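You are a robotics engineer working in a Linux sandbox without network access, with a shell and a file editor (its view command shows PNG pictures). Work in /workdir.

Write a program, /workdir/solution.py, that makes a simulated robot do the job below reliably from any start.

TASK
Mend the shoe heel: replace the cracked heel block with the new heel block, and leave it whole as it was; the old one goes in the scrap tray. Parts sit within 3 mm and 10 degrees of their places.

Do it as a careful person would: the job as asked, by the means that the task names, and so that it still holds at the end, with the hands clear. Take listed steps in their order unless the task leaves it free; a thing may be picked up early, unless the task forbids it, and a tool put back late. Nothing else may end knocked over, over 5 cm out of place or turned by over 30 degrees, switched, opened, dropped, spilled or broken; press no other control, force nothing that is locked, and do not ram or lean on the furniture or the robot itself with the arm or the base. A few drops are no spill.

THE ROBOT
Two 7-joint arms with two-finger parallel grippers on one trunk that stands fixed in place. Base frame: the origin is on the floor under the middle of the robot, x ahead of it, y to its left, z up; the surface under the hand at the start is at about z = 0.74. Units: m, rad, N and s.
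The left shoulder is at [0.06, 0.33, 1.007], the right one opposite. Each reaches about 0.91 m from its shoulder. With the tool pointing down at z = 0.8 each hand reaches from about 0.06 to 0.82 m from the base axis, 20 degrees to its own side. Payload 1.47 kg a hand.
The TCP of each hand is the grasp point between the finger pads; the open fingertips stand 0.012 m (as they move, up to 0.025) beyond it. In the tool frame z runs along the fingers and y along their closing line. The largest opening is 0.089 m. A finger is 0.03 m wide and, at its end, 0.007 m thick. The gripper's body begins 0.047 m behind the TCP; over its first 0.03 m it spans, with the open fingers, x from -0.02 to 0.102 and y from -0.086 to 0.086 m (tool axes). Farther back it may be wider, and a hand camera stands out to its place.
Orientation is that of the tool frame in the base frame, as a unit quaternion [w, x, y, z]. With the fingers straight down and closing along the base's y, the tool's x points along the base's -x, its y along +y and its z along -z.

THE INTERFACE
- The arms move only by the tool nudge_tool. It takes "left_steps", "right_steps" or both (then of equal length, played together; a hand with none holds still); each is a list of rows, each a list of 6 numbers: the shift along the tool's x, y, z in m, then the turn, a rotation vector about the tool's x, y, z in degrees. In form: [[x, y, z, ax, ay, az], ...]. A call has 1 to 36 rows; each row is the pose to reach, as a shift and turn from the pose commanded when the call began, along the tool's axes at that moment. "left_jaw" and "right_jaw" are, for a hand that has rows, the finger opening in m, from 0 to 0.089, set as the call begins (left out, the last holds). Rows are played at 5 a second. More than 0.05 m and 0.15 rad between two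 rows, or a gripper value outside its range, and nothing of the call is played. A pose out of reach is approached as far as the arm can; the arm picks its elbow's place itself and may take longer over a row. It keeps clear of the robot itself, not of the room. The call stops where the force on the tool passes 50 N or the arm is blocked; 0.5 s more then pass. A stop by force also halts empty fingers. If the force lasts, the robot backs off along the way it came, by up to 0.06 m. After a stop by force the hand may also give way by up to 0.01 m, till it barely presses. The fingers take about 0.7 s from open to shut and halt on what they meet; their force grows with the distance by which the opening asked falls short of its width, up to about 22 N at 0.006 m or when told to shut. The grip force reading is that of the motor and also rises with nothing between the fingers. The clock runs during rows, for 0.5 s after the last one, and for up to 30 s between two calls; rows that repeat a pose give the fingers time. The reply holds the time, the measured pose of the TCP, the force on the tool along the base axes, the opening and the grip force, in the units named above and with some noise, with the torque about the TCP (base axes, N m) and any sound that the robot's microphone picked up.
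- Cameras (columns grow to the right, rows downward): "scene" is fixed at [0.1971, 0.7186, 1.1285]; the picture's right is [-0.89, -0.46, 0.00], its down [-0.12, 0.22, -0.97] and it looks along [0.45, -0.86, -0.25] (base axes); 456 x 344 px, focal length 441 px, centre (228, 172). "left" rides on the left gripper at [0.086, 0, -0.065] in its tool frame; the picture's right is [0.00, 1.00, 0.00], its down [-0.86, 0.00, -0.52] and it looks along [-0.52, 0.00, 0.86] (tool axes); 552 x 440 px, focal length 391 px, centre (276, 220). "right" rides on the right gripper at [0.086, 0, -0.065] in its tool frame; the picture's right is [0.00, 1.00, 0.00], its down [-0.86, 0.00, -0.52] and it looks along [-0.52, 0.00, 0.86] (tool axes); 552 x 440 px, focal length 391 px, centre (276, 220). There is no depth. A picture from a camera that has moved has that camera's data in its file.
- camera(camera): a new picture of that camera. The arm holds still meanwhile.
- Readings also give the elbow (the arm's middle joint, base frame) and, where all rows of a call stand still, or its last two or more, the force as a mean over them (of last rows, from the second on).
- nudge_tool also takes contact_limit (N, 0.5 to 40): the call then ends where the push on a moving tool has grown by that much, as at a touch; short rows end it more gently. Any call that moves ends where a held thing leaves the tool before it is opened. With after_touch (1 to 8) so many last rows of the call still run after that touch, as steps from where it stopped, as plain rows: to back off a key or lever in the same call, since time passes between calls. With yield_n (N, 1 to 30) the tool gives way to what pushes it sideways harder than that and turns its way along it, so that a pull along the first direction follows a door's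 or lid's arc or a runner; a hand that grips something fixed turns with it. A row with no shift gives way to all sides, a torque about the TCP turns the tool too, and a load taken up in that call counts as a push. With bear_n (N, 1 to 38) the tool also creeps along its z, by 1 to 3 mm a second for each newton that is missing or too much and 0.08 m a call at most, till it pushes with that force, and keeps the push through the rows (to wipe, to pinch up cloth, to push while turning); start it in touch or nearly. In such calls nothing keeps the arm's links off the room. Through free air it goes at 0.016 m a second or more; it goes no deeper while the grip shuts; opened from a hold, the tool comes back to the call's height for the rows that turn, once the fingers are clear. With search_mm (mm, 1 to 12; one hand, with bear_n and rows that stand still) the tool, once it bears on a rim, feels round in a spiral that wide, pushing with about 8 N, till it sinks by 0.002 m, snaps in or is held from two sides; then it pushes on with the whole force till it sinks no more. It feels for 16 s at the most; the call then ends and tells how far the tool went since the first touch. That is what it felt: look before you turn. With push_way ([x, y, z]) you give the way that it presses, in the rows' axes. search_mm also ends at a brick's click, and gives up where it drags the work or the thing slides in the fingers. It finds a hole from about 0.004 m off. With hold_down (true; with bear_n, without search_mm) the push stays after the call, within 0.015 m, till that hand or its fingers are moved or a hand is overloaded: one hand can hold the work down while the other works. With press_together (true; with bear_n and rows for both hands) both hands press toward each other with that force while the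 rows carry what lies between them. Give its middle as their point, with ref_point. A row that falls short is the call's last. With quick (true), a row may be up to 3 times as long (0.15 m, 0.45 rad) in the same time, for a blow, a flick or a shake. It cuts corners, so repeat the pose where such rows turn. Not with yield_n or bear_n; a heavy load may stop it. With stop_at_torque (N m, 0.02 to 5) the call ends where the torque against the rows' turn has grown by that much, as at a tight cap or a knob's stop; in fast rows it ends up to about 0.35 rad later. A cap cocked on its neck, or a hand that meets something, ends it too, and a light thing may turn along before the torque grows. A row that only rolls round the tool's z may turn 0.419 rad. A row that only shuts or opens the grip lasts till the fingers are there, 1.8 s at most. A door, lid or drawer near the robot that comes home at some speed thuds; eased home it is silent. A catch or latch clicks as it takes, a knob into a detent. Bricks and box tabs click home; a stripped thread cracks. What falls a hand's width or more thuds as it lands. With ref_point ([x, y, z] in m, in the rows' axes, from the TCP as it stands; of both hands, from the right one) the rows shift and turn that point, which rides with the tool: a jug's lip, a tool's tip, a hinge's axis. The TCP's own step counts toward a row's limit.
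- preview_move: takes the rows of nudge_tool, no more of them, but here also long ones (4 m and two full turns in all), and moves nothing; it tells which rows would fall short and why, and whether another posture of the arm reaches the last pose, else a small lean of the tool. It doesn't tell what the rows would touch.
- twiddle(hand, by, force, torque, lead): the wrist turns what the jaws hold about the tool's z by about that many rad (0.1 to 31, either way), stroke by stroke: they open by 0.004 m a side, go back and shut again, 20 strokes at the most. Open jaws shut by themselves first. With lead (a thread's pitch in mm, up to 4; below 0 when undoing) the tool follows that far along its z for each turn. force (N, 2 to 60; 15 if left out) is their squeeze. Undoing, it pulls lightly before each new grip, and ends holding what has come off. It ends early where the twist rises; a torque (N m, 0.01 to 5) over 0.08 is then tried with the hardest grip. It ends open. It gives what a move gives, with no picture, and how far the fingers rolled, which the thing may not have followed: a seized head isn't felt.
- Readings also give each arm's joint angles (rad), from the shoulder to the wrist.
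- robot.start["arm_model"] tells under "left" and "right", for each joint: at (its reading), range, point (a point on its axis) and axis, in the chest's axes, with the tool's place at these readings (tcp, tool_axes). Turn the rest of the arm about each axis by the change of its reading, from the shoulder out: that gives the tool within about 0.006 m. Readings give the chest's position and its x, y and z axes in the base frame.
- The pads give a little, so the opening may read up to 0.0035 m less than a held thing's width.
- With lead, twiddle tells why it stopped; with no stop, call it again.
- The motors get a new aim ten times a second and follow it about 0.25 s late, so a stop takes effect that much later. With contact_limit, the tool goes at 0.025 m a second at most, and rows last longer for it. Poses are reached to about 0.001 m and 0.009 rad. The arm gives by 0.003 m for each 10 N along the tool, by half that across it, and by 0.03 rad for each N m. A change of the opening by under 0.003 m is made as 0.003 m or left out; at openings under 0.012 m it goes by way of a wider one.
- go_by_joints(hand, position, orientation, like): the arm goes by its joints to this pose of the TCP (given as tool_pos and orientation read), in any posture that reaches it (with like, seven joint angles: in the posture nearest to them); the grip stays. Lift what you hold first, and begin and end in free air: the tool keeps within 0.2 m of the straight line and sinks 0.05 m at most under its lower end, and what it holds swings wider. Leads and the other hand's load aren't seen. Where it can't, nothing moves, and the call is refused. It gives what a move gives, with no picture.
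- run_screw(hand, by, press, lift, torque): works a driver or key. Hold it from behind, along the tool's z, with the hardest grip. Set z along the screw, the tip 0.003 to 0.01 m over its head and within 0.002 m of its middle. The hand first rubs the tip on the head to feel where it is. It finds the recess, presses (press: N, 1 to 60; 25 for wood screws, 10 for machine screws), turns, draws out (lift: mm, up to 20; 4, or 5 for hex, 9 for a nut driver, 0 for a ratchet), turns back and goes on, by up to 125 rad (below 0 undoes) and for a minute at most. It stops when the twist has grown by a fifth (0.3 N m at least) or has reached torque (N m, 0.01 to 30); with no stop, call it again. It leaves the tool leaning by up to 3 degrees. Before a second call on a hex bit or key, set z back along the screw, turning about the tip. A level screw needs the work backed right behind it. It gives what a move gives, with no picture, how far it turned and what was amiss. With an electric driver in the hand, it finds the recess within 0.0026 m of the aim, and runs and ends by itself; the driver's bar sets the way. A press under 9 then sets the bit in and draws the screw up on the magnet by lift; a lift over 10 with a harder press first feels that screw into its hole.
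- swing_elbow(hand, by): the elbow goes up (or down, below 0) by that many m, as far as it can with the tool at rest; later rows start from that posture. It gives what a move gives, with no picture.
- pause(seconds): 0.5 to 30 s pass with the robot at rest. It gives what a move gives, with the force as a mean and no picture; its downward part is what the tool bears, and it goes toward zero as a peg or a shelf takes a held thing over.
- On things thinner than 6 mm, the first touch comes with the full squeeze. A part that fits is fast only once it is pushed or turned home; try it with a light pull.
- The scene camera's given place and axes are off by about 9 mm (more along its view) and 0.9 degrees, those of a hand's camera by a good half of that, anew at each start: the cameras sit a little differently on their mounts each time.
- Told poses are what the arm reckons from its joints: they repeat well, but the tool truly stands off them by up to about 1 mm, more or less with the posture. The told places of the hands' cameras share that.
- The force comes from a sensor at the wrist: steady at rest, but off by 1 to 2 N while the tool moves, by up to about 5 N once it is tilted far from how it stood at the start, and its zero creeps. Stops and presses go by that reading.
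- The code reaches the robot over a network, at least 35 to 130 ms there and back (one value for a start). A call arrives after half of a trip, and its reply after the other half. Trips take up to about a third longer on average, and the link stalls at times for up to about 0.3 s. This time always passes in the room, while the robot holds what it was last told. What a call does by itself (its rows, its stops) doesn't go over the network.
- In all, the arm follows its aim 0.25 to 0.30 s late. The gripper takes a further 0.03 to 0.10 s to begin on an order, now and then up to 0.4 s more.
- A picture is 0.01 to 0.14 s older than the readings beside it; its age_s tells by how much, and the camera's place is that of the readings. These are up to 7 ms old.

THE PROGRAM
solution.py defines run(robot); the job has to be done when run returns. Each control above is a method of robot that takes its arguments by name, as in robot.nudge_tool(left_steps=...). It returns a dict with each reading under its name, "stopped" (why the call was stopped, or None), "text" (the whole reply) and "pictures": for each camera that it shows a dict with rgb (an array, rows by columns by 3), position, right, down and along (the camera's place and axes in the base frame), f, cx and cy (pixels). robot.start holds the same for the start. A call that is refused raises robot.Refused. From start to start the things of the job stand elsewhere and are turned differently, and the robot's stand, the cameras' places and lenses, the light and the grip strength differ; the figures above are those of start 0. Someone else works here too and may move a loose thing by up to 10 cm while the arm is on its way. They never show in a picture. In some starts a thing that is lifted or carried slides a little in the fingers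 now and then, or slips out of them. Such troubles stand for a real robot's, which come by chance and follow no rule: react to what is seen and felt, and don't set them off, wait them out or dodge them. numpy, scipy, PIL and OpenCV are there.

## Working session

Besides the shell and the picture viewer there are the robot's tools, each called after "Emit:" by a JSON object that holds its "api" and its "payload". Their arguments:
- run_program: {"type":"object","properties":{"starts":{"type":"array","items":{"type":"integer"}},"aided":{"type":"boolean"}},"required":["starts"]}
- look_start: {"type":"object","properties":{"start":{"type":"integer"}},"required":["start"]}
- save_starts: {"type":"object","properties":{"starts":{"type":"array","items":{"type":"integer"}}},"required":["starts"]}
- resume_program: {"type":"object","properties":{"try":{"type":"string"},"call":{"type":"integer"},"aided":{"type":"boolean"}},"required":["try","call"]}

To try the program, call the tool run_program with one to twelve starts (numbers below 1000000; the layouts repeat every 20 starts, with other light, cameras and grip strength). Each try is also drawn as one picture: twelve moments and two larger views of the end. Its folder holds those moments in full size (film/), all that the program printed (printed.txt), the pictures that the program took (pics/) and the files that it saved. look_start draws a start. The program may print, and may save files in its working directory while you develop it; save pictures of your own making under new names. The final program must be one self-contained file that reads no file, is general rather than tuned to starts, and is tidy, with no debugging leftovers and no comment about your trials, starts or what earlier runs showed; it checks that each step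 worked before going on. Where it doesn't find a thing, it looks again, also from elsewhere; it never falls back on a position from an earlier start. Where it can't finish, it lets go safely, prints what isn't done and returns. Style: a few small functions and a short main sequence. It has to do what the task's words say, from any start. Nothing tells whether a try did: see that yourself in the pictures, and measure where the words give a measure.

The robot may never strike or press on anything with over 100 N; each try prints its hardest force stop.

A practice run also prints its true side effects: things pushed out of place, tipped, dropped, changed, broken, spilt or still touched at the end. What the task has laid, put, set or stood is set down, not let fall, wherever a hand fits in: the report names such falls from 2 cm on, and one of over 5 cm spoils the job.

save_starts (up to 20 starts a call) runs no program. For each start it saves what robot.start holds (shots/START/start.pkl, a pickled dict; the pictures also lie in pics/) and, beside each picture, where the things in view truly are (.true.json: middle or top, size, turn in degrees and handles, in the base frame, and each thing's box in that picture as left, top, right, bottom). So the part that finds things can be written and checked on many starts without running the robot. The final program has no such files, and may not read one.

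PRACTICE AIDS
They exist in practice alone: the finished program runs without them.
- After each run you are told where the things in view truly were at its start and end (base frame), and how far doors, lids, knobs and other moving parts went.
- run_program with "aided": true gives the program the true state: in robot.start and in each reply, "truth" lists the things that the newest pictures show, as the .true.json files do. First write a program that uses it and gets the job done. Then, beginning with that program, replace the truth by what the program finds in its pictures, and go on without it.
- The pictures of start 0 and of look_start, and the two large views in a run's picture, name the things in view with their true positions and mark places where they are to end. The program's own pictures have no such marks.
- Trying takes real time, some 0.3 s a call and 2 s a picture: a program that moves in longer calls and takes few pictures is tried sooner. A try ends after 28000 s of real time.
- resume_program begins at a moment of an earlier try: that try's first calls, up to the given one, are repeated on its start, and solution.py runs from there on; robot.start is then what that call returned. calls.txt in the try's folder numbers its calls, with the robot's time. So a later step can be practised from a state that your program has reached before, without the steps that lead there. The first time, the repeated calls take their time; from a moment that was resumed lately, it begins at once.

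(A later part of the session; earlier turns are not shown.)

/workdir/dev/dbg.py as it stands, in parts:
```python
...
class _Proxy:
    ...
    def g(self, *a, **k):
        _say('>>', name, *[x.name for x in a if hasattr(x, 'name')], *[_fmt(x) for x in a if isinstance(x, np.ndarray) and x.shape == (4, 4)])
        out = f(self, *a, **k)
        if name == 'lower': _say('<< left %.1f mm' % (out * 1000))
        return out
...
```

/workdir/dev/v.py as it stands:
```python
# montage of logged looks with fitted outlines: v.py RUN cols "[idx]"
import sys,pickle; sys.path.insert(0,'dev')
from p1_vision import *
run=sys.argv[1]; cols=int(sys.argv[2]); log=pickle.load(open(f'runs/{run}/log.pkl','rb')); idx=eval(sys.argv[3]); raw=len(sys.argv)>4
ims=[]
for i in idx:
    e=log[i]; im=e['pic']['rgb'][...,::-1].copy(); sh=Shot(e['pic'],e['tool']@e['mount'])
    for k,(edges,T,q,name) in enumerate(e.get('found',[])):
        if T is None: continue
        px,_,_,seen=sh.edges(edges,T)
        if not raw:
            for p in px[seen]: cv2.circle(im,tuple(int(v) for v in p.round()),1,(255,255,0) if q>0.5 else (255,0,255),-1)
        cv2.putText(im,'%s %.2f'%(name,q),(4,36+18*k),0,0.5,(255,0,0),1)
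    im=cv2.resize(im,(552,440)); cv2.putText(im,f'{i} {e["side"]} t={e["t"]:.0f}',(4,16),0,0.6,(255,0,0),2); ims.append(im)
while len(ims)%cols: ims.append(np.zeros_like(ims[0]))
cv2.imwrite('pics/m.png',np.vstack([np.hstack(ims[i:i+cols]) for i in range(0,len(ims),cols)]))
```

Emit:
{"api": "run_program", "payload": {"starts": [2,11], "aided": true}}

```text
start 2: the program ran to its end; ended at 489 s after 233 calls; force stops 0; side effects: none; picture: runs/008_start2/film.png
truly, at the start (base frame, m): upturned shoe middle [0.623, -0.011, 0.823], turned -75.0 degrees; heel lift middle [0.602, 0.071, 0.847], turned -75.0 degrees; new heel block middle [0.53, -0.311, 0.764], turned -77.0 degrees; heel band middle [0.602, 0.07, 0.88], turned -75.0 degrees; rubber heel tip middle [0.602, 0.07, 0.891], turned -75.0 degrees; cracked heel block middle [0.602, 0.071, 0.863], turned -75.0 degrees; scrap tray top [0.576, 0.177, 0.756], turned -88.0 degrees; scrap tray middle [0.576, 0.177, 0.764], turned -88.0 degrees; heel work board middle [0.603, -0.022, 0.746], turned -88.0 degrees
truly, at the end (base frame, m): upturned shoe middle [0.623, -0.011, 0.823], turned -75.0 degrees; heel lift middle [0.602, 0.07, 0.847], turned -75.0 degrees; new heel block middle [0.602, 0.07, 0.863], turned -75.0 degrees; heel band middle [0.601, 0.07, 0.88], turned -75.0 degrees; rubber heel tip middle [0.571, 0.413, 0.745], turned -75.0 degrees; cracked heel block middle [0.564, 0.176, 0.768], turned 2.0 degrees; scrap tray top [0.576, 0.177, 0.756], turned -88.0 degrees
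125 Trying again: the new heel block didn't slide onto the post.
132 Trying again: the new heel block didn't slide onto the post.
141 Trying again: the new heel block didn't slide onto the post.
184 Trying again: the heel band didn't slide onto the post.
241 Trying again: the rubber heel tip has moved.
266 Trying again: the rubber heel tip has moved.
290 Trying again: the rubber heel tip slipped out of the fingers.
382 Trying again: the rubber heel tip has moved.
484 Not done: the rubber heel tip isn't to be seen.
t=489 calls=233 pics=81

start 11: the program ran to its end; ended at 292 s after 154 calls; force stops 0; side effects: none; picture: runs/008_start11/film.png
truly, at the start (base frame, m): upturned shoe middle [0.646, 0.046, 0.823], turned -92.0 degrees; heel lift middle [0.649, 0.13, 0.847], turned -92.0 degrees; new heel block middle [0.622, -0.216, 0.76], turned 30.0 degrees; heel band middle [0.649, 0.13, 0.88], turned -92.0 degrees; rubber heel tip middle [0.649, 0.13, 0.891], turned -92.0 degrees; cracked heel block middle [0.649, 0.13, 0.863], turned -92.0 degrees; scrap tray top [0.515, -0.006, 0.755], turned -77.0 degrees; scrap tray middle [0.513, -0.006, 0.764], turned -77.0 degrees
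truly, at the end (base frame, m): upturned shoe middle [0.646, 0.046, 0.823], turned -92.0 degrees; heel lift middle [0.649, 0.131, 0.847], turned -92.0 degrees; new heel block middle [0.649, 0.13, 0.863], turned -92.0 degrees; heel band middle [0.649, 0.13, 0.88], turned -91.0 degrees; rubber heel tip middle [0.649, 0.13, 0.892], turned -93.0 degrees; cracked heel block middle [0.505, -0.009, 0.766], turned 14.0 degrees; scrap tray top [0.514, -0.006, 0.755], turned -77.0 degrees
98 Trying again: the cracked heel block found no rest where it was to go.
183 Trying again: the new heel block didn't slide onto the post.
190 Trying again: the new heel block didn't slide onto the post.
227 Trying again: the heel band didn't slide onto the post.
284 The heel is mended.
t=292 calls=154 pics=43
```

```bash
cd /workdir; awk '/>> pick new/{f=1} f' runs/008_start2/log.txt | grep -v "LOOK" | cut -c1-170 | head -135
```

```text
  96.4 c55  >> pick new heel block
 100.6 c56      l 17  [0.3004, 0.42, 1.1303] F [-0.1, -0.1, 0.0] w 0.0517 j7 -106  
 106.7 c57      r 26 {'right_jaw': 0.06} [0.5292, -0.3142, 0.8384] F [0.1, -0.2, 0.0] w 0.06 j7 82  
 106.7 c58    search new heel block red [16] 243 q 0.81 (0.5296 -0.3101 0.7631) y-77.4 t0.8 ERR -0.4 0.9 -0.9 yaw -0.4 (true tilt 0) 0.1s
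 108.1 c59      r 3 {'right_jaw': 0.06} [0.5282, -0.3107, 0.8425] F [0.1, -0.2, 0.0] w 0.06 j7 80  
 108.1 c60    search new heel block red [17] 243 q 0.79 (0.5296 -0.3103 0.7632) y-77.3 t1.1 ERR -0.4 0.7 -0.8 yaw -0.3 (true tilt 0) 0.1s
 109.5 c61      r 3 {'right_jaw': 0.06} [0.528, -0.3115, 0.8422] F [0.0, -0.2, -0.2] w 0.06 j7 80  
 109.5 c61  >> lower (0.5299 -0.3123 0.7821) y-77.3 t0.0
 112.8 c62      r 14 {'contact_limit': 4} [0.5284, -0.3115, 0.7818] F [0.0, -0.2, 0.0] w 0.06 j7 81  
 112.8 c62  << left -0.3 mm
 112.8 c63    search new heel block red [18] 243 q 0.80 (0.5295 -0.3103 0.7641) y-77.3 t0.8 ERR -0.5 0.7 0.1 yaw -0.3 (true tilt 0) 0.1s
 114.8 c64      r 5 {'right_jaw': 0.0} [0.5286, -0.3112, 0.7822] F [-0.2, -0.1, 0.2] w 0.0445 j7 82  
 114.8 c65    hold new heel block q 0.85 at [-0.6  0.  17.9] change [-0.  -1.1  0.1] [ 0.2 -0.1  0. ] ERR -0.5 0.3 -0.7 yaw -1.1 (true tilt 1)
 116.7 c66      r 6  [0.5285, -0.3114, 0.812] F [0.0, -0.4, -0.7] w 0.0445 j7 81  
 116.7 c66  >> mount
 120.9 c67      r 18  [0.5925, 0.1001, 0.9556] F [0.1, -0.3, -0.2] w 0.0445 j7 119  
 120.9 c68    hold new heel block q 0.81 at [-0.7  0.  17.9] change [-0.1 -0.  -0.1] [0.2 0.2 0.1] ERR 0.3 -0.2 -0.3 yaw -0.5 (true tilt 1)
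 120.9 c68    search heel brown [20] 81 q 0.60 (0.6020 0.0700 -0.0001) y-75.2 t0.0 ERR -0.0 0.0 -0.1 yaw -0.2 (true tilt 0) 0.1s
 122.6 c69      r 5  [0.6004, 0.0704, 0.9268] F [-0.1, -0.6, -0.3] w 0.0445 j7 117  
 122.6 c69  >> lower (0.6023 0.0694 0.8813) y-75.5 t0.4
 124.8 c70      r 26 {'contact_limit': 4} [0.6012, 0.0706, 0.9146] F [3.2, 0.6, -1.1] w 0.0445 j7 118 stopped in row 8 (right hand): the force on the tool changed by as m
 124.8 c70  << left 33.3 mm
 124.8 c70  PRINT Trying again: the new heel block didn't slide onto the post.
 124.8 c70  >> recover new heel block
 126.4 c71      r 5  [0.6006, 0.0711, 0.9657] F [0.0, -0.4, -0.3] w 0.0445 j7 117  
 126.4 c71  >> mount
 128.0 c72      r 5  [0.5936, 0.0976, 0.9569] F [0.3, -0.5, -0.4] w 0.0445 j7 118  
 128.0 c73    hold new heel block q 0.81 at [-0.7  0.  17.9] change [ 0. -0.  0.] [ 0.1 -0.1  0.1] ERR 0.2 0.2 -0.0 yaw 0.1 (true tilt 1)
 128.0 c73    search heel brown [21] 81 q 0.61 (0.6019 0.0699 -0.0001) y-75.5 t0.0 ERR -0.1 -0.1 -0.1 yaw -0.5 (true tilt 0) 0.1s
 129.7 c74      r 5  [0.6019, 0.0686, 0.9273] F [-0.1, -0.1, -0.2] w 0.0445 j7 118  
 129.7 c74  >> lower (0.6022 0.0693 0.8813) y-75.9 t0.5
 132.1 c75      r 26 {'contact_limit': 4} [0.6022, 0.0697, 0.912] F [0.6, 0.5, 0.0] w 0.0445 j7 118 stopped in row 9 (right hand): the force on the tool changed by as muc
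 132.1 c75  << left 30.7 mm
 132.1 c75  PRINT Trying again: the new heel block didn't slide onto the post.
 132.1 c75  >> recover new heel block
 133.7 c76      r 5  [0.6019, 0.0695, 0.9631] F [0.2, -0.5, -0.2] w 0.0445 j7 117  
 133.7 c76  >> mount
 135.3 c77      r 5  [0.5937, 0.0977, 0.9564] F [0.0, -0.3, -0.4] w 0.0445 j7 118  
 135.3 c78    hold new heel block q 0.81 at [-0.7  0.  17.9] change [-0.  0. -0.] [0.1 0.  0. ] ERR 0.4 0.4 -0.5 yaw -0.1 (true tilt 1)
 135.3 c78    search heel brown [22] 81 q 0.62 (0.6019 0.0701 -0.0001) y-75.6 t0.0 ERR -0.1 0.1 -0.1 yaw -0.6 (true tilt 0) 0.0s
 137.0 c79      r 5  [0.6014, 0.0687, 0.9272] F [0.0, -0.2, -0.2] w 0.0445 j7 117  
 137.0 c79  >> lower (0.6023 0.0695 0.8813) y-76.1 t0.6
 140.8 c80      r 26 {'contact_limit': 4} [0.6018, 0.0694, 0.8992] F [1.2, 1.9, -1.5] w 0.0445 j7 118 stopped in row 16 (right hand): the force on the tool changed by as 
 140.8 c80  << left 17.9 mm
 140.8 c80  PRINT Trying again: the new heel block didn't slide onto the post.
 140.8 c80  >> recover new heel block
 142.3 c81      r 5  [0.6017, 0.0697, 0.9505] F [0.0, -0.4, 0.0] w 0.0445 j7 117  
 142.3 c81  >> mount
 143.9 c82      r 5  [0.5949, 0.0979, 0.9575] F [0.0, -0.4, -0.5] w 0.0445 j7 118  
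 143.9 c83    hold new heel block q 0.80 at [-0.7  0.  17.9] change [ 0.1 -0.   0. ] [-0. -0.  0.] ERR -0.4 0.5 -0.4 yaw -0.7 (true tilt 1)
 143.9 c83    search heel brown [23] 81 q 0.61 (0.6016 0.0700 -0.0002) y-75.6 t0.0 ERR -0.4 0.0 -0.2 yaw -0.6 (true tilt 0) 0.0s
 145.6 c84      r 5  [0.6014, 0.0692, 0.9284] F [-0.4, -0.3, -0.3] w 0.0445 j7 117  
 145.6 c84  >> lower (0.6019 0.0695 0.8812) y-76.1 t0.5
 151.5 c85      r 26 {'contact_limit': 4} [0.6017, 0.0694, 0.8813] F [-0.2, 0.9, 0.7] w 0.0445 j7 117 stopped in row 26 (right hand): the force on the tool changed by as 
 151.5 c85  << left 0.1 mm
 153.1 c86      r 4 {'right_jaw': 0.0515} [0.6017, 0.0695, 0.8813] F [-0.1, -0.2, 0.2] w 0.0517 j7 117  
 154.7 c87      r 5  [0.6019, 0.0698, 0.9311] F [-0.3, -0.3, 0.0] w 0.0517 j7 117  
 154.7 c87  >> on_heel new heel block
 160.0 c88      r 24  [0.3003, -0.4199, 1.1303] F [-0.1, -0.3, 0.0] w 0.0517 j7 -73  
 164.2 c89      l 17 {'left_jaw': 0.06} [0.6035, 0.0677, 0.9427] F [0.0, -0.2, 0.2] w 0.0597 j7 -69  
 164.2 c90    search heel brown [24] 81 q 0.00 None  0.0s
 164.2 c90    search heel red [24] 81 q 0.74 (0.6016 0.0698 -0.0002) y-76.2 t0.0 ERR -0.4 -0.2 -0.2 yaw -1.2 (true tilt 0) 0.0s
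 164.2 c90  >> pick heel band
 168.3 c91      l 17 {'left_jaw': 0.06} [0.5454, 0.4365, 0.826] F [-0.2, -0.2, 0.3] w 0.0597 j7 -111  
 168.3 c92    search heel band gold [25] 243 q 0.92 (0.5429 0.4378 0.7418) y-74.9 t2.3 ERR -0.1 1.8 -2.2 yaw 0.1 (true tilt 0) 0.1s
 169.7 c93      l 3 {'left_jaw': 0.06} [0.5451, 0.4351, 0.8258] F [0.1, -0.1, 0.1] w 0.0597 j7 -111  
 169.7 c93  >> lower (0.5437 0.4347 0.7646) y-74.4 t0.0
 172.8 c94      l 13 {'contact_limit': 4} [0.5452, 0.4357, 0.7658] F [-0.1, -0.2, 0.1] w 0.0597 j7 -116  
 172.8 c94  << left 1.2 mm
 172.8 c95    search heel band gold [26] 243 q 0.90 (0.5431 0.4374 0.7437) y-75.1 t1.0 ERR 0.1 1.4 -0.3 yaw -0.1 (true tilt 0) 0.1s
 175.0 c96      l 5 {'left_jaw': 0.0} [0.5451, 0.4356, 0.766] F [-0.2, -0.2, -0.1] w 0.0429 j7 -116  
 175.0 c97    hold heel band q 0.86 at [-2.9  0.1 22.9] change [-1.2  1.4 -1.2] [-0.1  1.3 -0.3] ERR -0.7 1.3 -1.9 yaw -0.0 (true tilt 0)
 176.8 c98      l 6  [0.5448, 0.4355, 0.796] F [-0.2, -0.3, -0.3] w 0.0429 j7 -114  
 176.8 c98  >> mount
 180.6 c99      l 16  [0.5954, 0.0964, 0.9527] F [0.1, -0.1, -0.2] w 0.0429 j7 -72  
 180.6 c100   hold heel band q 0.81 at [-8.2 -0.  23.8] change [-5.3  0.1 -1.1] [0.  4.2 0.2] ERR -0.4 1.8 -2.3 yaw -0.6 (true tilt 2)
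 180.6 c100   search heel red [28] 81 q 0.76 (0.6015 0.0698 -0.0001) y-75.1 t0.0 ERR -0.5 -0.2 -0.1 yaw -0.1 (true tilt 0) 0.0s
 182.3 c101     l 5  [0.6039, 0.0638, 0.9257] F [0.0, -0.1, -0.2] w 0.0429 j7 -72  
 182.3 c101 >> lower (0.6029 0.0642 0.9049) y-74.8 t5.7
 184.2 c102     l 13 {'contact_limit': 4} [0.6042, 0.064, 0.9171] F [0.1, -0.1, 0.4] w 0.0429 j7 -72 stopped in row 6 (left hand): the force on the tool changed by as muc
 184.2 c102 << left 12.2 mm
 184.2 c102 PRINT Trying again: the heel band didn't slide onto the post.
 184.2 c102 >> recover heel band
 185.8 c103     l 5  [0.6027, 0.0693, 0.9671] F [0.0, -0.1, -0.3] w 0.0429 j7 -70  
 185.8 c103 >> mount
 187.3 c104     l 5  [0.5942, 0.0932, 0.951] F [-0.1, -0.1, -0.3] w 0.0429 j7 -73  
 187.3 c105   hold heel band q 0.86 at [-7.5 -0.  23.3] change [0.6 0.  0.6] [ 0.2 -0.5  0.2] ERR -0.0 1.2 -0.9 yaw 0.3 (true tilt 2)
 187.3 c105   search heel red [29] 81 q 0.83 (0.6014 0.0701 -0.0001) y-75.5 t0.0 ERR -0.6 0.1 -0.1 yaw -0.5 (true tilt 0) 0.0s
 188.8 c106     l 4  [0.6025, 0.0652, 0.9248] F [-0.1, 0.0, -0.3] w 0.0429 j7 -72  
 188.8 c106 >> lower (0.6027 0.0649 0.9043) y-75.4 t5.2
 192.0 c107     l 13 {'contact_limit': 4} [0.6025, 0.0659, 0.9033] F [0.5, 1.0, 0.9] w 0.0429 j7 -73 stopped in row 13 (left hand): the force on the tool changed by as mu
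 192.0 c107 << left -1.0 mm
 193.6 c108     l 4 {'left_jaw': 0.0499} [0.6025, 0.0659, 0.9033] F [-0.1, 0.0, 0.3] w 0.0498 j7 -73  
 195.1 c109     l 5  [0.6013, 0.0708, 0.9532] F [-0.1, -0.1, 0.2] w 0.0498 j7 -70  
 195.1 c109 >> on_heel heel band
 196.3 c110     l 3 {'left_jaw': 0.06} [0.6019, 0.0681, 0.9614] F [-0.3, 0.0, 0.2] w 0.0597 j7 -67  
 196.3 c111   search heel red [30] 81 q 0.00 None  0.0s
 196.3 c111   search heel gold [30] 81 q 0.74 (0.6014 0.0696 -0.0000) y-75.6 t0.0 ERR -0.6 -0.4 -0.0 yaw -0.6 (true tilt 0) 0.0s
 196.3 c111 >> pick rubber heel tip
 199.8 c112     l 14 {'left_jaw': 0.06} [0.5916, 0.3368, 0.826] F [0.0, -0.1, 0.2] w 0.0597 j7 -101  
 199.8 c113   search rubber heel tip black [31] 243 q 0.70 (0.5923 0.3360 0.7452) y-74.6 t11.9 ERR 0.3 -2.0 0.2 yaw 0.4 (true tilt 0) 0.1s
 207.3 c114     l 34 {'left_jaw': 0.06} [0.5998, 0.3194, 0.8274] F [-0.2, 0.1, 0.2] w 0.0597 j7 74  
 207.3 c115   search rubber heel tip black [32] 243 q 0.83 (0.5917 0.3374 0.7435) y-76.7 t19.8 ERR -0.3 -0.6 -1.5 yaw -1.7 (true tilt 0) 0.1s
 214.9 c116     l 34 {'left_jaw': 0.06} [0.5962, 0.3624, 0.8283] F [0.1, 0.0, 0.3] w 0.0597 j7 -118  
 214.9 c117   search rubber heel tip black [33] 243 q 0.92 (0.5912 0.3381 0.7456) y-77.7 t22.9 ERR -0.8 0.1 0.6 yaw -2.7 (true tilt 0) 0.1s
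 222.4 c118     l 34 {'left_jaw': 0.06} [0.61, 0.311, 0.8284] F [-0.2, 0.0, 0.2] w 0.0597 j7 80  
 222.4 c119   search rubber heel tip black [34] 243 q 0.82 (0.5919 0.3377 0.7449) y-76.2 t4.2 ERR -0.1 -0.3 -0.1 yaw -1.2 (true tilt 0) 0.1s
 222.4 c119   search rubber heel tip black [34] 15638 q 0.82 (0.5920 0.3381 0.7460) y-76.0 t1.5 ERR 0.0 0.1 1.0 yaw -1.0 (true tilt 0) 0.1s
 230.1 c120     l 34 {'left_jaw': 0.06} [0.593, 0.3344, 0.8265] F [-0.2, 0.1, 0.6] w 0.0597 j7 -99  
 230.1 c121   search rubber heel tip black [35] 243 q 0.70 (0.5921 0.3361 0.7451) y-75.1 t12.5 ERR 0.1 -1.9 0.1 yaw -0.1 (true tilt 0) 0.1s
 237.6 c122     l 34 {'left_jaw': 0.06} [0.5966, 0.3172, 0.8266] F [-0.4, 0.1, 0.6] w 0.0597 j7 74  
 237.6 c122 >> lower (0.5937 0.3299 0.7677) y104.9 t12.5
 240.8 c123     l 13 {'contact_limit': 4} [0.5939, 0.3294, 0.7678] F [-0.2, -0.1, 0.4] w 0.0597 j7 72  
 240.8 c123 << left 0.1 mm
 240.8 c124   search rubber heel tip black [36] 243 q 0.68 (0.5917 0.3377 0.7423) y-74.7 t15.6 ERR -0.3 -0.3 -2.7 yaw 0.3 (true tilt 0) 0.1s
 240.8 c124 PRINT Trying again: the rubber heel tip has moved.
 240.8 c124 >> recover rubber heel tip
 242.5 c125     l 4 {'left_jaw': 0.06670000000000001} [0.5939, 0.3294, 0.7679] F [-0.2, -0.1, 0.4] w 0.0669 j7 72  
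 244.1 c126     l 5  [0.5967, 0.3193, 0.8171] F [-0.1, 0.2, 0.4] w 0.0669 j7 74  
 244.1 c126 >> pick rubber heel tip
 251.5 c127     l 34 {'left_jaw': 0.06} [0.586, 0.3569, 0.8264] F [-0.2, 0.1, 0.3] w 0.0597 j7 -117  
 251.5 c128   search rubber heel tip black [37] 243 q 0.92 (0.5913 0.3376 0.7449) y-75.3 t11.2 ERR -0.7 -0.4 -0.1 yaw -0.3 (true tilt 0) 0.1s
 255.0 c129     l 14 {'left_jaw': 0.06} [0.6016, 0.3242, 0.8283] F [-0.5, -0.1, 0.5] w 0.0597 j7 -92  
 255.0 c130   search rubber heel tip black [38] 243 q 0.64 (0.5925 0.3350 0.7451) y-76.3 t13.5 ERR 0.5 -3.0 0.1 yaw -1.3 (true tilt 0) 0.1s
 262.6 c131     l 34 {'left_jaw': 0.06} [0.5945, 0.3144, 0.8273] F [-0.4, 0.2, 0.5] w 0.0597 j7 72  
 262.6 c131 >> lower (0.5935 0.3284 0.7686) y103.7 t13.5
 265.7 c132     l 13 {'contact_limit': 4} [0.5935, 0.3282, 0.769] F [-0.2, 0.0, 0.3] w 0.0597 j7 70  
 265.7 c132 << left 0.4 mm
 265.7 c133   search rubber heel tip black [39] 243 q 0.71 (0.5915 0.3378 0.7424) y-74.3 t15.6 ERR -0.5 -0.2 -2.6 yaw 0.7 (true tilt 0) 0.1s
 265.7 c133 PRINT Trying again: the rubber heel tip has moved.
 265.7 c133 >> recover rubber heel tip
 267.5 c134     l 4 {'left_jaw': 0.06670000000000001} [0.5935, 0.3283, 0.7691] F [-0.3, -0.1, 0.4] w 0.0669 j7 70  
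 269.1 c135     l 5  [0.5943, 0.3164, 0.8177] F [-0.3, 0.1, 0.4] w 0.0669 j7 72  
 269.1 c135 >> pick rubber heel tip
 276.4 c136     l 34 {'left_jaw': 0.06} [0.5846, 0.3566, 0.8267] F [-0.3, 0.1, 0.3] w 0.0597 j7 -118  
```

```bash
cd /workdir; awk '$1>276 && $1<345' runs/008_start2/log.txt | grep -v "LOOK" | cut -c1-170 | head -40; echo; awk '$1>78 && $1<112' runs/008_start11/log.txt | grep -v "LOOK" | cut -c1-170 | head -40;  awk '$1>255' runs/008_start11/log.txt | grep -v "LOOK" | cut -c1-170 | head -40
```

```text
 276.4 c136     l 34 {'left_jaw': 0.06} [0.5846, 0.3566, 0.8267] F [-0.3, 0.1, 0.3] w 0.0597 j7 -118  
 276.4 c137   search rubber heel tip black [40] 243 q 0.91 (0.5913 0.3375 0.7448) y-75.2 t11.3 ERR -0.7 -0.5 -0.2 yaw -0.2 (true tilt 0) 0.1s
 280.0 c138     l 14 {'left_jaw': 0.06} [0.601, 0.3229, 0.8284] F [-0.4, 0.0, 0.3] w 0.0597 j7 -92  
 280.0 c139   search rubber heel tip black [41] 243 q 0.67 (0.5913 0.3391 0.7440) y-74.9 t0.1 ERR -0.7 1.1 -1.0 yaw 0.1 (true tilt 0) 0.1s
 283.1 c140     l 12 {'left_jaw': 0.06} [0.5919, 0.3373, 0.8256] F [-0.4, -0.1, 0.5] w 0.0597 j7 -102  
 283.1 c140 >> lower (0.5918 0.3372 0.7648) y-74.9 t0.0
 286.3 c141     l 13 {'contact_limit': 4} [0.5923, 0.3373, 0.7647] F [-0.3, -0.3, 0.4] w 0.0597 j7 -105  
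 286.3 c141 << left -0.1 mm
 286.3 c142   search rubber heel tip black [42] 243 q 0.70 (0.5912 0.3383 0.7448) y-75.1 t0.0 ERR -0.8 0.3 -0.2 yaw -0.1 (true tilt 0) 0.1s
 288.2 c143     l 5 {'left_jaw': 0.0} [0.5919, 0.3371, 0.7648] F [-0.4, -0.1, 0.7] w 0.0395 j7 -105  
 288.2 c144   hold rubber heel tip q 0.65 at [-4.   0.1 23.5] change [-2.8  0.2 -3.5] [-0.1  4.1 -0. ] ERR -1.3 4.1 -4.7 yaw -0.1 (true tilt 0)
 289.9 c145     l 6  [0.5915, 0.3366, 0.7957] F [-0.4, -0.2, 0.3] w 0.0084 j7 -103 stopped in row 6 (left hand): the held thing left the tool; the commanded pose is now t
 289.9 c145 PRINT Trying again: the rubber heel tip slipped out of the fingers.
 289.9 c145 >> recover rubber heel tip
 291.4 c146     l 4 {'left_jaw': 0.0154} [0.5916, 0.3368, 0.7956] F [-0.5, -0.2, 0.3] w 0.0148 j7 -103  
 293.0 c147     l 5  [0.592, 0.337, 0.8457] F [-0.4, 0.0, 0.3] w 0.0148 j7 -100  
 293.0 c147 >> pick rubber heel tip
 297.4 c148     l 19 {'left_jaw': 0.06} [0.593, 0.3371, 0.8257] F [-0.5, -0.1, 0.4] w 0.0597 j7 -34  
 297.4 c149   search rubber heel tip black [44] 243 q 0.00 None  0.0s
 297.4 c149   search rubber heel tip black [44] 15638 q 0.43 (0.5722 0.4135 0.7419) y-102.5 t20.7 ERR 1.2 0.5 -3.1 yaw -27.5 (true tilt 0) 0.1s
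 302.7 c150     l 23 {'left_jaw': 0.06} [0.5864, 0.3872, 0.8295] F [-0.4, -0.2, 0.2] w 0.0597 j7 -115  
 302.7 c151   search rubber heel tip black [45] 243 q 0.74 (0.5707 0.4142 0.7440) y-75.8 t0.8 ERR -0.3 1.2 -1.0 yaw -0.8 (true tilt 0) 0.1s
 306.3 c152     l 14 {'left_jaw': 0.06} [0.5715, 0.4127, 0.8244] F [-0.3, 0.0, 0.2] w 0.0597 j7 -110  
 306.3 c153   search rubber heel tip black [46] 243 q 0.73 (0.5718 0.4113 0.7451) y-75.0 t12.5 ERR 0.8 -1.7 0.1 yaw 0.0 (true tilt 0) 0.1s
 309.4 c154     l 12 {'left_jaw': 0.06} [0.578, 0.3938, 0.8267] F [-0.3, -0.3, 0.3] w 0.0597 j7 -97  
 309.4 c155   search rubber heel tip black [47] 243 q 0.74 (0.5706 0.4141 0.7438) y-74.9 t0.3 ERR -0.4 1.1 -1.2 yaw 0.1 (true tilt 0) 0.1s
 312.6 c156     l 12 {'left_jaw': 0.06} [0.5704, 0.4125, 0.8246] F [-0.3, -0.2, 0.3] w 0.0597 j7 -109  
 312.6 c157   search rubber heel tip black [48] 243 q 0.73 (0.5714 0.4110 0.7453) y-75.0 t12.6 ERR 0.4 -2.0 0.3 yaw 0.0 (true tilt 0) 0.1s
 316.6 c158     l 16  [0.3002, 0.4199, 1.1301] F [-0.3, -0.2, 0.4] w 0.0597 j7 -117  
 320.7 c159     r 16 {'right_jaw': 0.089} [0.3292, -0.1995, 1.1498] F [-0.1, -0.6, -0.1] w 0.0885 j7 -126  
 320.7 c160   search rubber heel tip black [49] 15604 q 0.44 (0.3802 -0.4155 0.7454) y89.8 t23.9 ERR -190.8 -828.5 0.4 yaw 164.8 (true tilt 0) 0.1s
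 325.2 c161     r 17 {'right_jaw': 0.06} [0.3795, -0.3813, 0.8241] F [-0.6, -0.4, 0.1] w 0.0597 j7 -56  
 325.2 c162   search rubber heel tip black [50] 243 q 0.00 None  0.0s
 328.5 c163     r 13  [0.3004, -0.4199, 1.1307] F [-0.2, -0.5, -0.1] w 0.0597 j7 -72  
 332.6 c164     l 16 {'left_jaw': 0.089} [0.3307, 0.2004, 1.1499] F [-0.4, -0.2, 0.2] w 0.0889 j7 -164  
 332.6 c165   search rubber heel tip black [51] 15572 q 0.56 (0.5668 0.4098 0.7482) y22.0 t3.3 ERR -4.2 -3.2 3.2 yaw 97.0 (true tilt 0) 0.1s
 340.2 c166     l 31 {'left_jaw': 0.06} [0.5674, 0.4064, 0.8285] F [-0.5, -0.3, 0.3] w 0.0597 j7 -25  
 340.2 c167   search rubber heel tip black [52] 243 q 0.74 (0.5733 0.4134 0.7459) y-79.4 t12.6 ERR 2.3 0.4 0.9 yaw -4.4 (true tilt 0) 0.1s

  78.5 c41      l 3 {'left_jaw': 0.06} [0.6472, 0.1286, 0.9463] F [0.2, -0.1, 0.1] w 0.0595 j7 -89  
  78.5 c41  >> lower (0.6490 0.1279 0.8863) y-91.3 t0.0
  81.8 c42      l 13 {'contact_limit': 4} [0.6477, 0.1287, 0.8863] F [-0.1, -0.1, 0.1] w 0.0595 j7 -92  
  81.8 c42  << left 0.0 mm
  81.8 c43    search heel grey [12] 81 q 0.58 (0.6493 0.1308 -0.0001) y-91.6 t0.0 ERR 0.3 0.8 -0.1 yaw 0.4 (true tilt 0) 0.1s
  83.9 c44      l 5 {'left_jaw': 0.0} [0.6481, 0.1287, 0.8867] F [2.5, 0.1, 0.2] w 0.0445 j7 -92  
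  83.9 c45    hold cracked heel block q 0.45 at [-2.1 -1.  23.3] change [0. 0. 0.] [ 0. -0. -0.] ERR 1.3 0.8 -0.6 yaw -0.6 (true tilt 0)
  86.5 c46      l 9  [0.6477, 0.1283, 0.9413] F [0.1, 0.1, -0.3] w 0.0445 j7 -89  
  86.5 c46  >> scrap
  90.8 c47      l 18  [0.4658, -0.0143, 0.9394] F [0.4, 0.0, -0.1] w 0.0445 j7 25  
  90.8 c48    hold cracked heel block q 0.68 at [-1.9 -0.1 23.1] change [ 0.3 -0.9  0.2] [0.1 1.1 0.1] ERR -0.3 0.0 0.1 yaw -0.2 (true tilt 19)
  90.8 c48    search scrap tray green [14] 243 q 0.86 (0.5123 -0.0083 0.7595) y-76.5 t15.1 ERR -0.7 -2.3 -4.5 yaw 0.5 (true tilt 12) 0.1s
  93.2 c49      l 7  [0.4989, -0.0094, 0.8342] F [0.2, 0.0, 0.1] w 0.0445 j7 24  
  93.2 c49  >> set_down (0.5057 -0.0098 0.7618) y13.8 t15.1
  94.5 c50      l 3  [0.4995, -0.0095, 0.8197] F [0.1, -0.2, -0.1] w 0.0445 j7 23  
  94.5 c50  >> lower (0.5011 -0.0106 0.7905) y13.9 t16.3
  96.6 c51      l 7 {'contact_limit': 3} [0.4995, -0.0096, 0.7906] F [0.4, -0.3, -0.1] w 0.0445 j7 21  
  96.6 c51  << left 0.1 mm
  96.6 c51  >> lower (0.5011 -0.0106 0.7845) y13.9 t16.3
  97.8 c52      l 8 {'contact_limit': 3} [0.4996, -0.0099, 0.7904] F [0.2, -0.2, 0.5] w 0.0445 j7 21 stopped in row 2 (left hand): the force on the tool changed by as muc
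  97.8 c52  << left 5.9 mm
  97.8 c52  PRINT Trying again: the cracked heel block found no rest where it was to go.
  97.8 c52  >> recover cracked heel block
  99.4 c53      l 5  [0.4859, -0.0123, 0.8383] F [0.1, 0.1, -0.4] w 0.0445 j7 25  
  99.4 c53  >> scrap
 101.6 c54      l 7  [0.4628, -0.0204, 0.9432] F [0.3, -0.2, -0.3] w 0.0445 j7 31  
 101.6 c55    hold cracked heel block q 0.68 at [-1.9 -0.1 23.1] change [-0. -0. -0.] [0.1 0.  0.1] ERR 0.5 0.4 0.5 yaw -0.3 (true tilt 16)
 101.6 c55    search scrap tray green [15] 243 q 0.87 (0.5122 -0.0073 0.7623) y-76.8 t15.8 ERR -0.8 -1.3 -1.7 yaw 0.2 (true tilt 12) 0.1s
 104.0 c56      l 7  [0.5005, -0.0087, 0.8369] F [0.3, 0.0, -0.2] w 0.0445 j7 24  
 104.0 c56  >> set_down (0.5055 -0.0088 0.7645) y13.9 t15.8
 105.3 c57      l 3  [0.4997, -0.0087, 0.8216] F [0.3, 0.0, -0.4] w 0.0445 j7 23  
 105.3 c57  >> lower (0.5006 -0.0092 0.7932) y13.9 t17.0
 107.4 c58      l 7 {'contact_limit': 3} [0.5003, -0.0092, 0.7934] F [0.4, 0.1, 0.0] w 0.0445 j7 22  
 107.4 c58  << left 0.2 mm
 107.4 c58  >> lower (0.5006 -0.0092 0.7872) y13.9 t17.0
 108.7 c59      l 8 {'contact_limit': 3} [0.5006, -0.009, 0.791] F [0.3, 0.0, 0.6] w 0.0445 j7 22 stopped in row 3 (left hand): the force on the tool changed by as much a
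 108.7 c59  << left 3.8 mm
 110.4 c60      l 4 {'left_jaw': 0.0515} [0.5006, -0.009, 0.791] F [0.4, -0.1, 0.4] w 0.0517 j7 22  
 255.7 c137     l 4 {'left_jaw': 0.06} [0.6417, 0.2859, 0.8369] F [0.1, 0.5, 0.3] w 0.0595 j7 54  
 255.7 c137 >> lower (0.6418 0.2866 0.7769) y88.0 t0.0
 259.1 c138     l 14 {'contact_limit': 4} [0.6424, 0.2861, 0.7767] F [0.2, 0.5, 0.3] w 0.0595 j7 53  
 259.1 c138 << left -0.2 mm
 259.1 c139   search rubber heel tip black [39] 243 q 0.53 (0.6418 0.2896 0.7579) y-92.1 t0.7 ERR 0.8 0.6 0.9 yaw -0.1 (true tilt 0) 0.1s
 261.5 c140     l 5 {'left_jaw': 0.0} [0.6425, 0.2861, 0.777] F [0.1, 0.3, 0.4] w 0.0394 j7 53  
 261.5 c141   hold rubber heel tip q 0.57 at [ 2.9 -0.1 23.7] change [ 0.2  0.6 -4.1] [  0.  -16.    0.1] ERR 0.4 -0.0 -4.7 yaw -0.1 (true tilt 0)
 263.6 c142     l 6  [0.6418, 0.286, 0.8068] F [0.1, 0.4, -0.2] w 0.0394 j7 53  
 263.6 c142 >> mount
 266.7 c143     l 12  [0.6485, 0.0919, 0.9447] F [0.2, 0.1, -0.1] w 0.0394 j7 86  
 266.7 c144   hold rubber heel tip q 0.62 at [ 1.3 -0.1 25.4] change [ 1.1  0.  -2.1] [ 0.  -2.5  0. ] ERR 0.5 -1.0 -6.4 yaw 0.1 (true tilt 16)
 266.7 c144   search heel gold [41] 81 q 0.63 (0.6488 0.1296 -0.0003) y-91.9 t0.0 ERR -0.2 -0.4 -0.3 yaw 0.1 (true tilt 0) 0.0s
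 268.4 c145     l 4  [0.6487, 0.1204, 0.9254] F [0.2, 0.0, -0.3] w 0.0411 j7 82  
 268.4 c145 >> lower (0.6487 0.1204 0.9139) y88.3 t18.4
 270.9 c146     l 9 {'contact_limit': 4} [0.6488, 0.12, 0.9142] F [0.5, 0.5, 0.8] w 0.0411 j7 82 stopped in row 9 (left hand): the force on the tool changed by as much as
 270.9 c146 << left 0.3 mm
 274.0 c147     l 12 {'bear_n': 20} [0.6487, 0.1209, 0.9096] F [-4.9, -5.3, 18.5] w 0.0415 j7 81  
 276.1 c148     l 4 {'left_jaw': 0.0485} [0.6498, 0.1214, 0.9089] F [0.3, 0.1, 0.1] w 0.049 j7 81  
 277.8 c149     l 5  [0.6486, 0.1102, 0.9446] F [0.0, 0.1, 0.0] w 0.049 j7 84  
 277.8 c149 >> on_heel rubber heel tip
 284.1 c150     l 28 {'left_jaw': 0.06} [0.6485, 0.1273, 0.9704] F [0.1, 0.2, 0.2] w 0.0595 j7 -100  
 284.1 c151   search heel gold [42] 81 q 0.00 (0.6407 0.1210 -0.0003) y-60.9 t0.0 ERR -8.3 -10.0 -0.3 yaw 31.1 (true tilt 0) 0.0s
 284.1 c151   search heel black [42] 81 q 0.54 (0.6489 0.1302 -0.0003) y-90.8 t0.0 ERR -0.1 -0.8 -0.3 yaw 1.2 (true tilt 0) 0.0s
 284.1 c151 PRINT The heel is mended.
 288.8 c152     l 17 {'left_jaw': 0.089} [0.2974, 0.4181, 1.1291] F [-0.2, 0.2, 0.2] w 0.0887 j7 -125  
 290.3 c153     l 4  [0.3003, 0.4202, 1.1304] F [0.1, 0.2, 0.1] w 0.0887 j7 -124  
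 292.0 c154     r 3 {'right_jaw': 0.089} [0.3005, -0.4195, 1.1309] F [-0.3, 0.3, -0.2] w 0.0884 j7 -60  
```

```bash
cd /workdir; python3 dev/v.py 008_start2 3 "[31,42,43]" raw; cp pics/m.png pics/m1.png;  python3 dev/v.py 008_start11 3 "[39,40,41]" raw; python3 - <<'E'
import cv2,numpy as np
a=cv2.imread('/workdir/pics/m1.png');b=cv2.imread('/workdir/pics/m.png')
m=np.vstack([a,b]); g=(255*(m/255.)**0.5).astype(np.uint8)
cv2.imwrite('/workdir/pics/m.png',g)
E
```

```text
(no output)
```

View /workdir/pics/m.png

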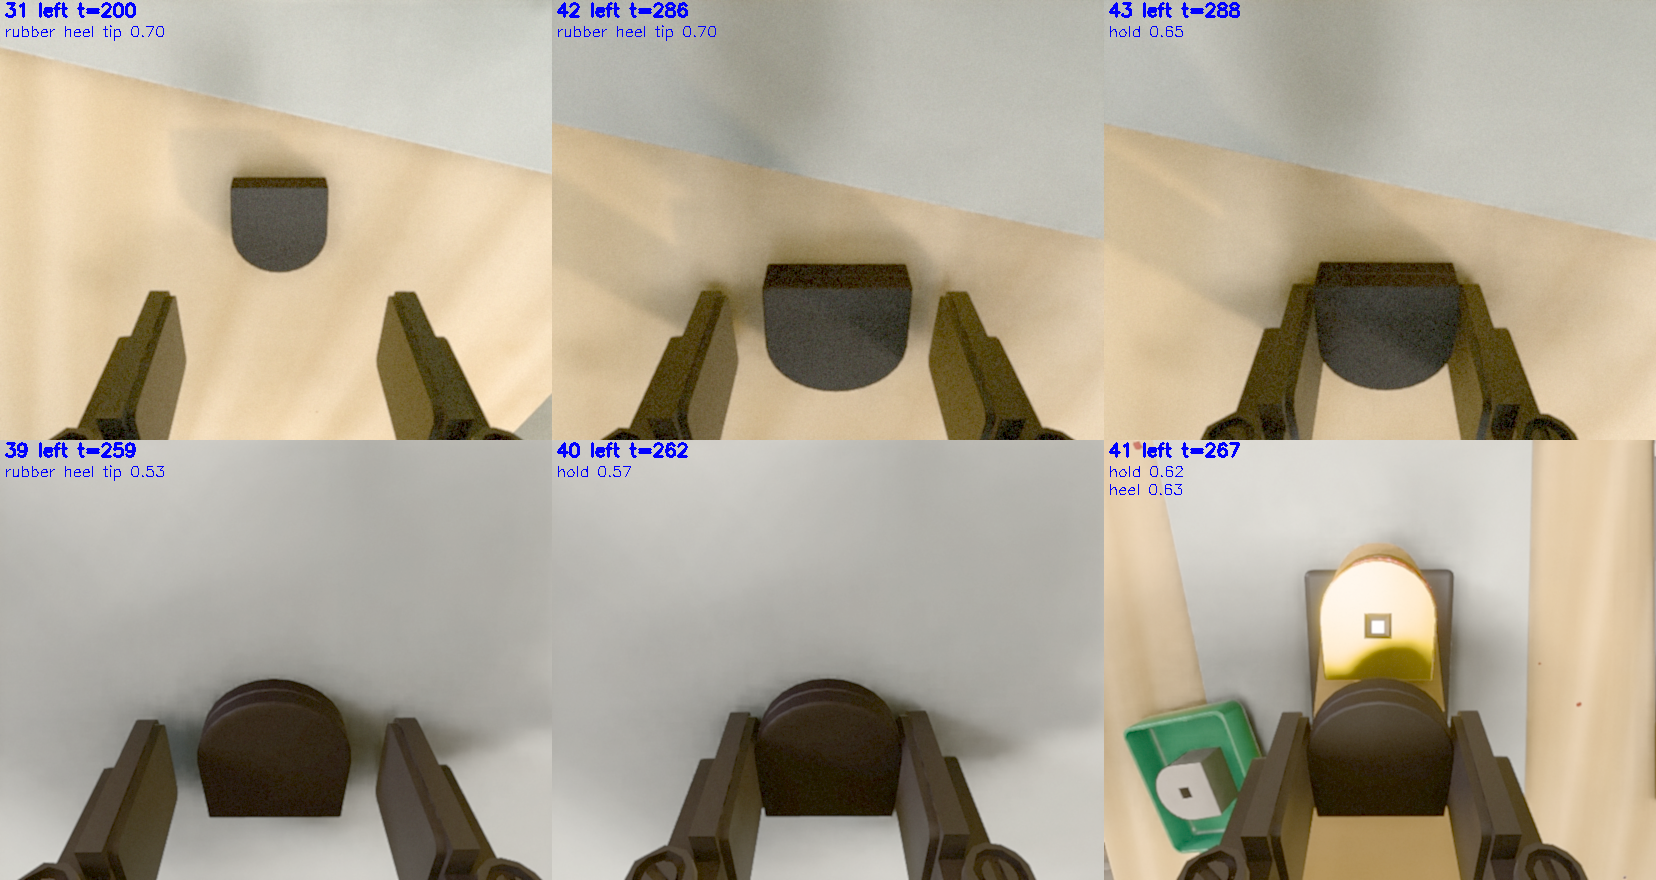

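```bash
cd /workdir; python3 - <<'E'
import cv2,numpy as np,pickle
def crop(im,cx,cy,g):
    c=im[cy-85:cy+85,cx-100:cx+100,::-1]; c=cv2.resize(c,None,fx=3,fy=3,interpolation=cv2.INTER_CUBIC)
    return (255*np.clip(c/255.*g[1],0,1)**g[0]).astype(np.uint8)
a=pickle.load(open('runs/008_start11/log.pkl','rb')); b=pickle.load(open('runs/008_start2/log.pkl','rb'))
old=[l[2] for l in pickle.load(open('runs/004_start8/log.pkl','rb')) if l[2].get('pictures')]
o=lambda i:list(old[i]['pictures'].values())[0]['rgb']
ims=[crop(a[39]['pic']['rgb'],275,305,(.6,3)),crop(o(7),275,330,(.6,3)),crop(o(9),275,228,(.6,3)),crop(b[26]['pic']['rgb'],282,325,(1,1)),crop(o(15),275,322,(1,1)),crop(o(2),275,225,(.6,2))]
cv2.imwrite('pics/m.png',np.vstack([np.hstack(ims[:3]),np.hstack(ims[3:])]))
E
```

```text
(no output)
```

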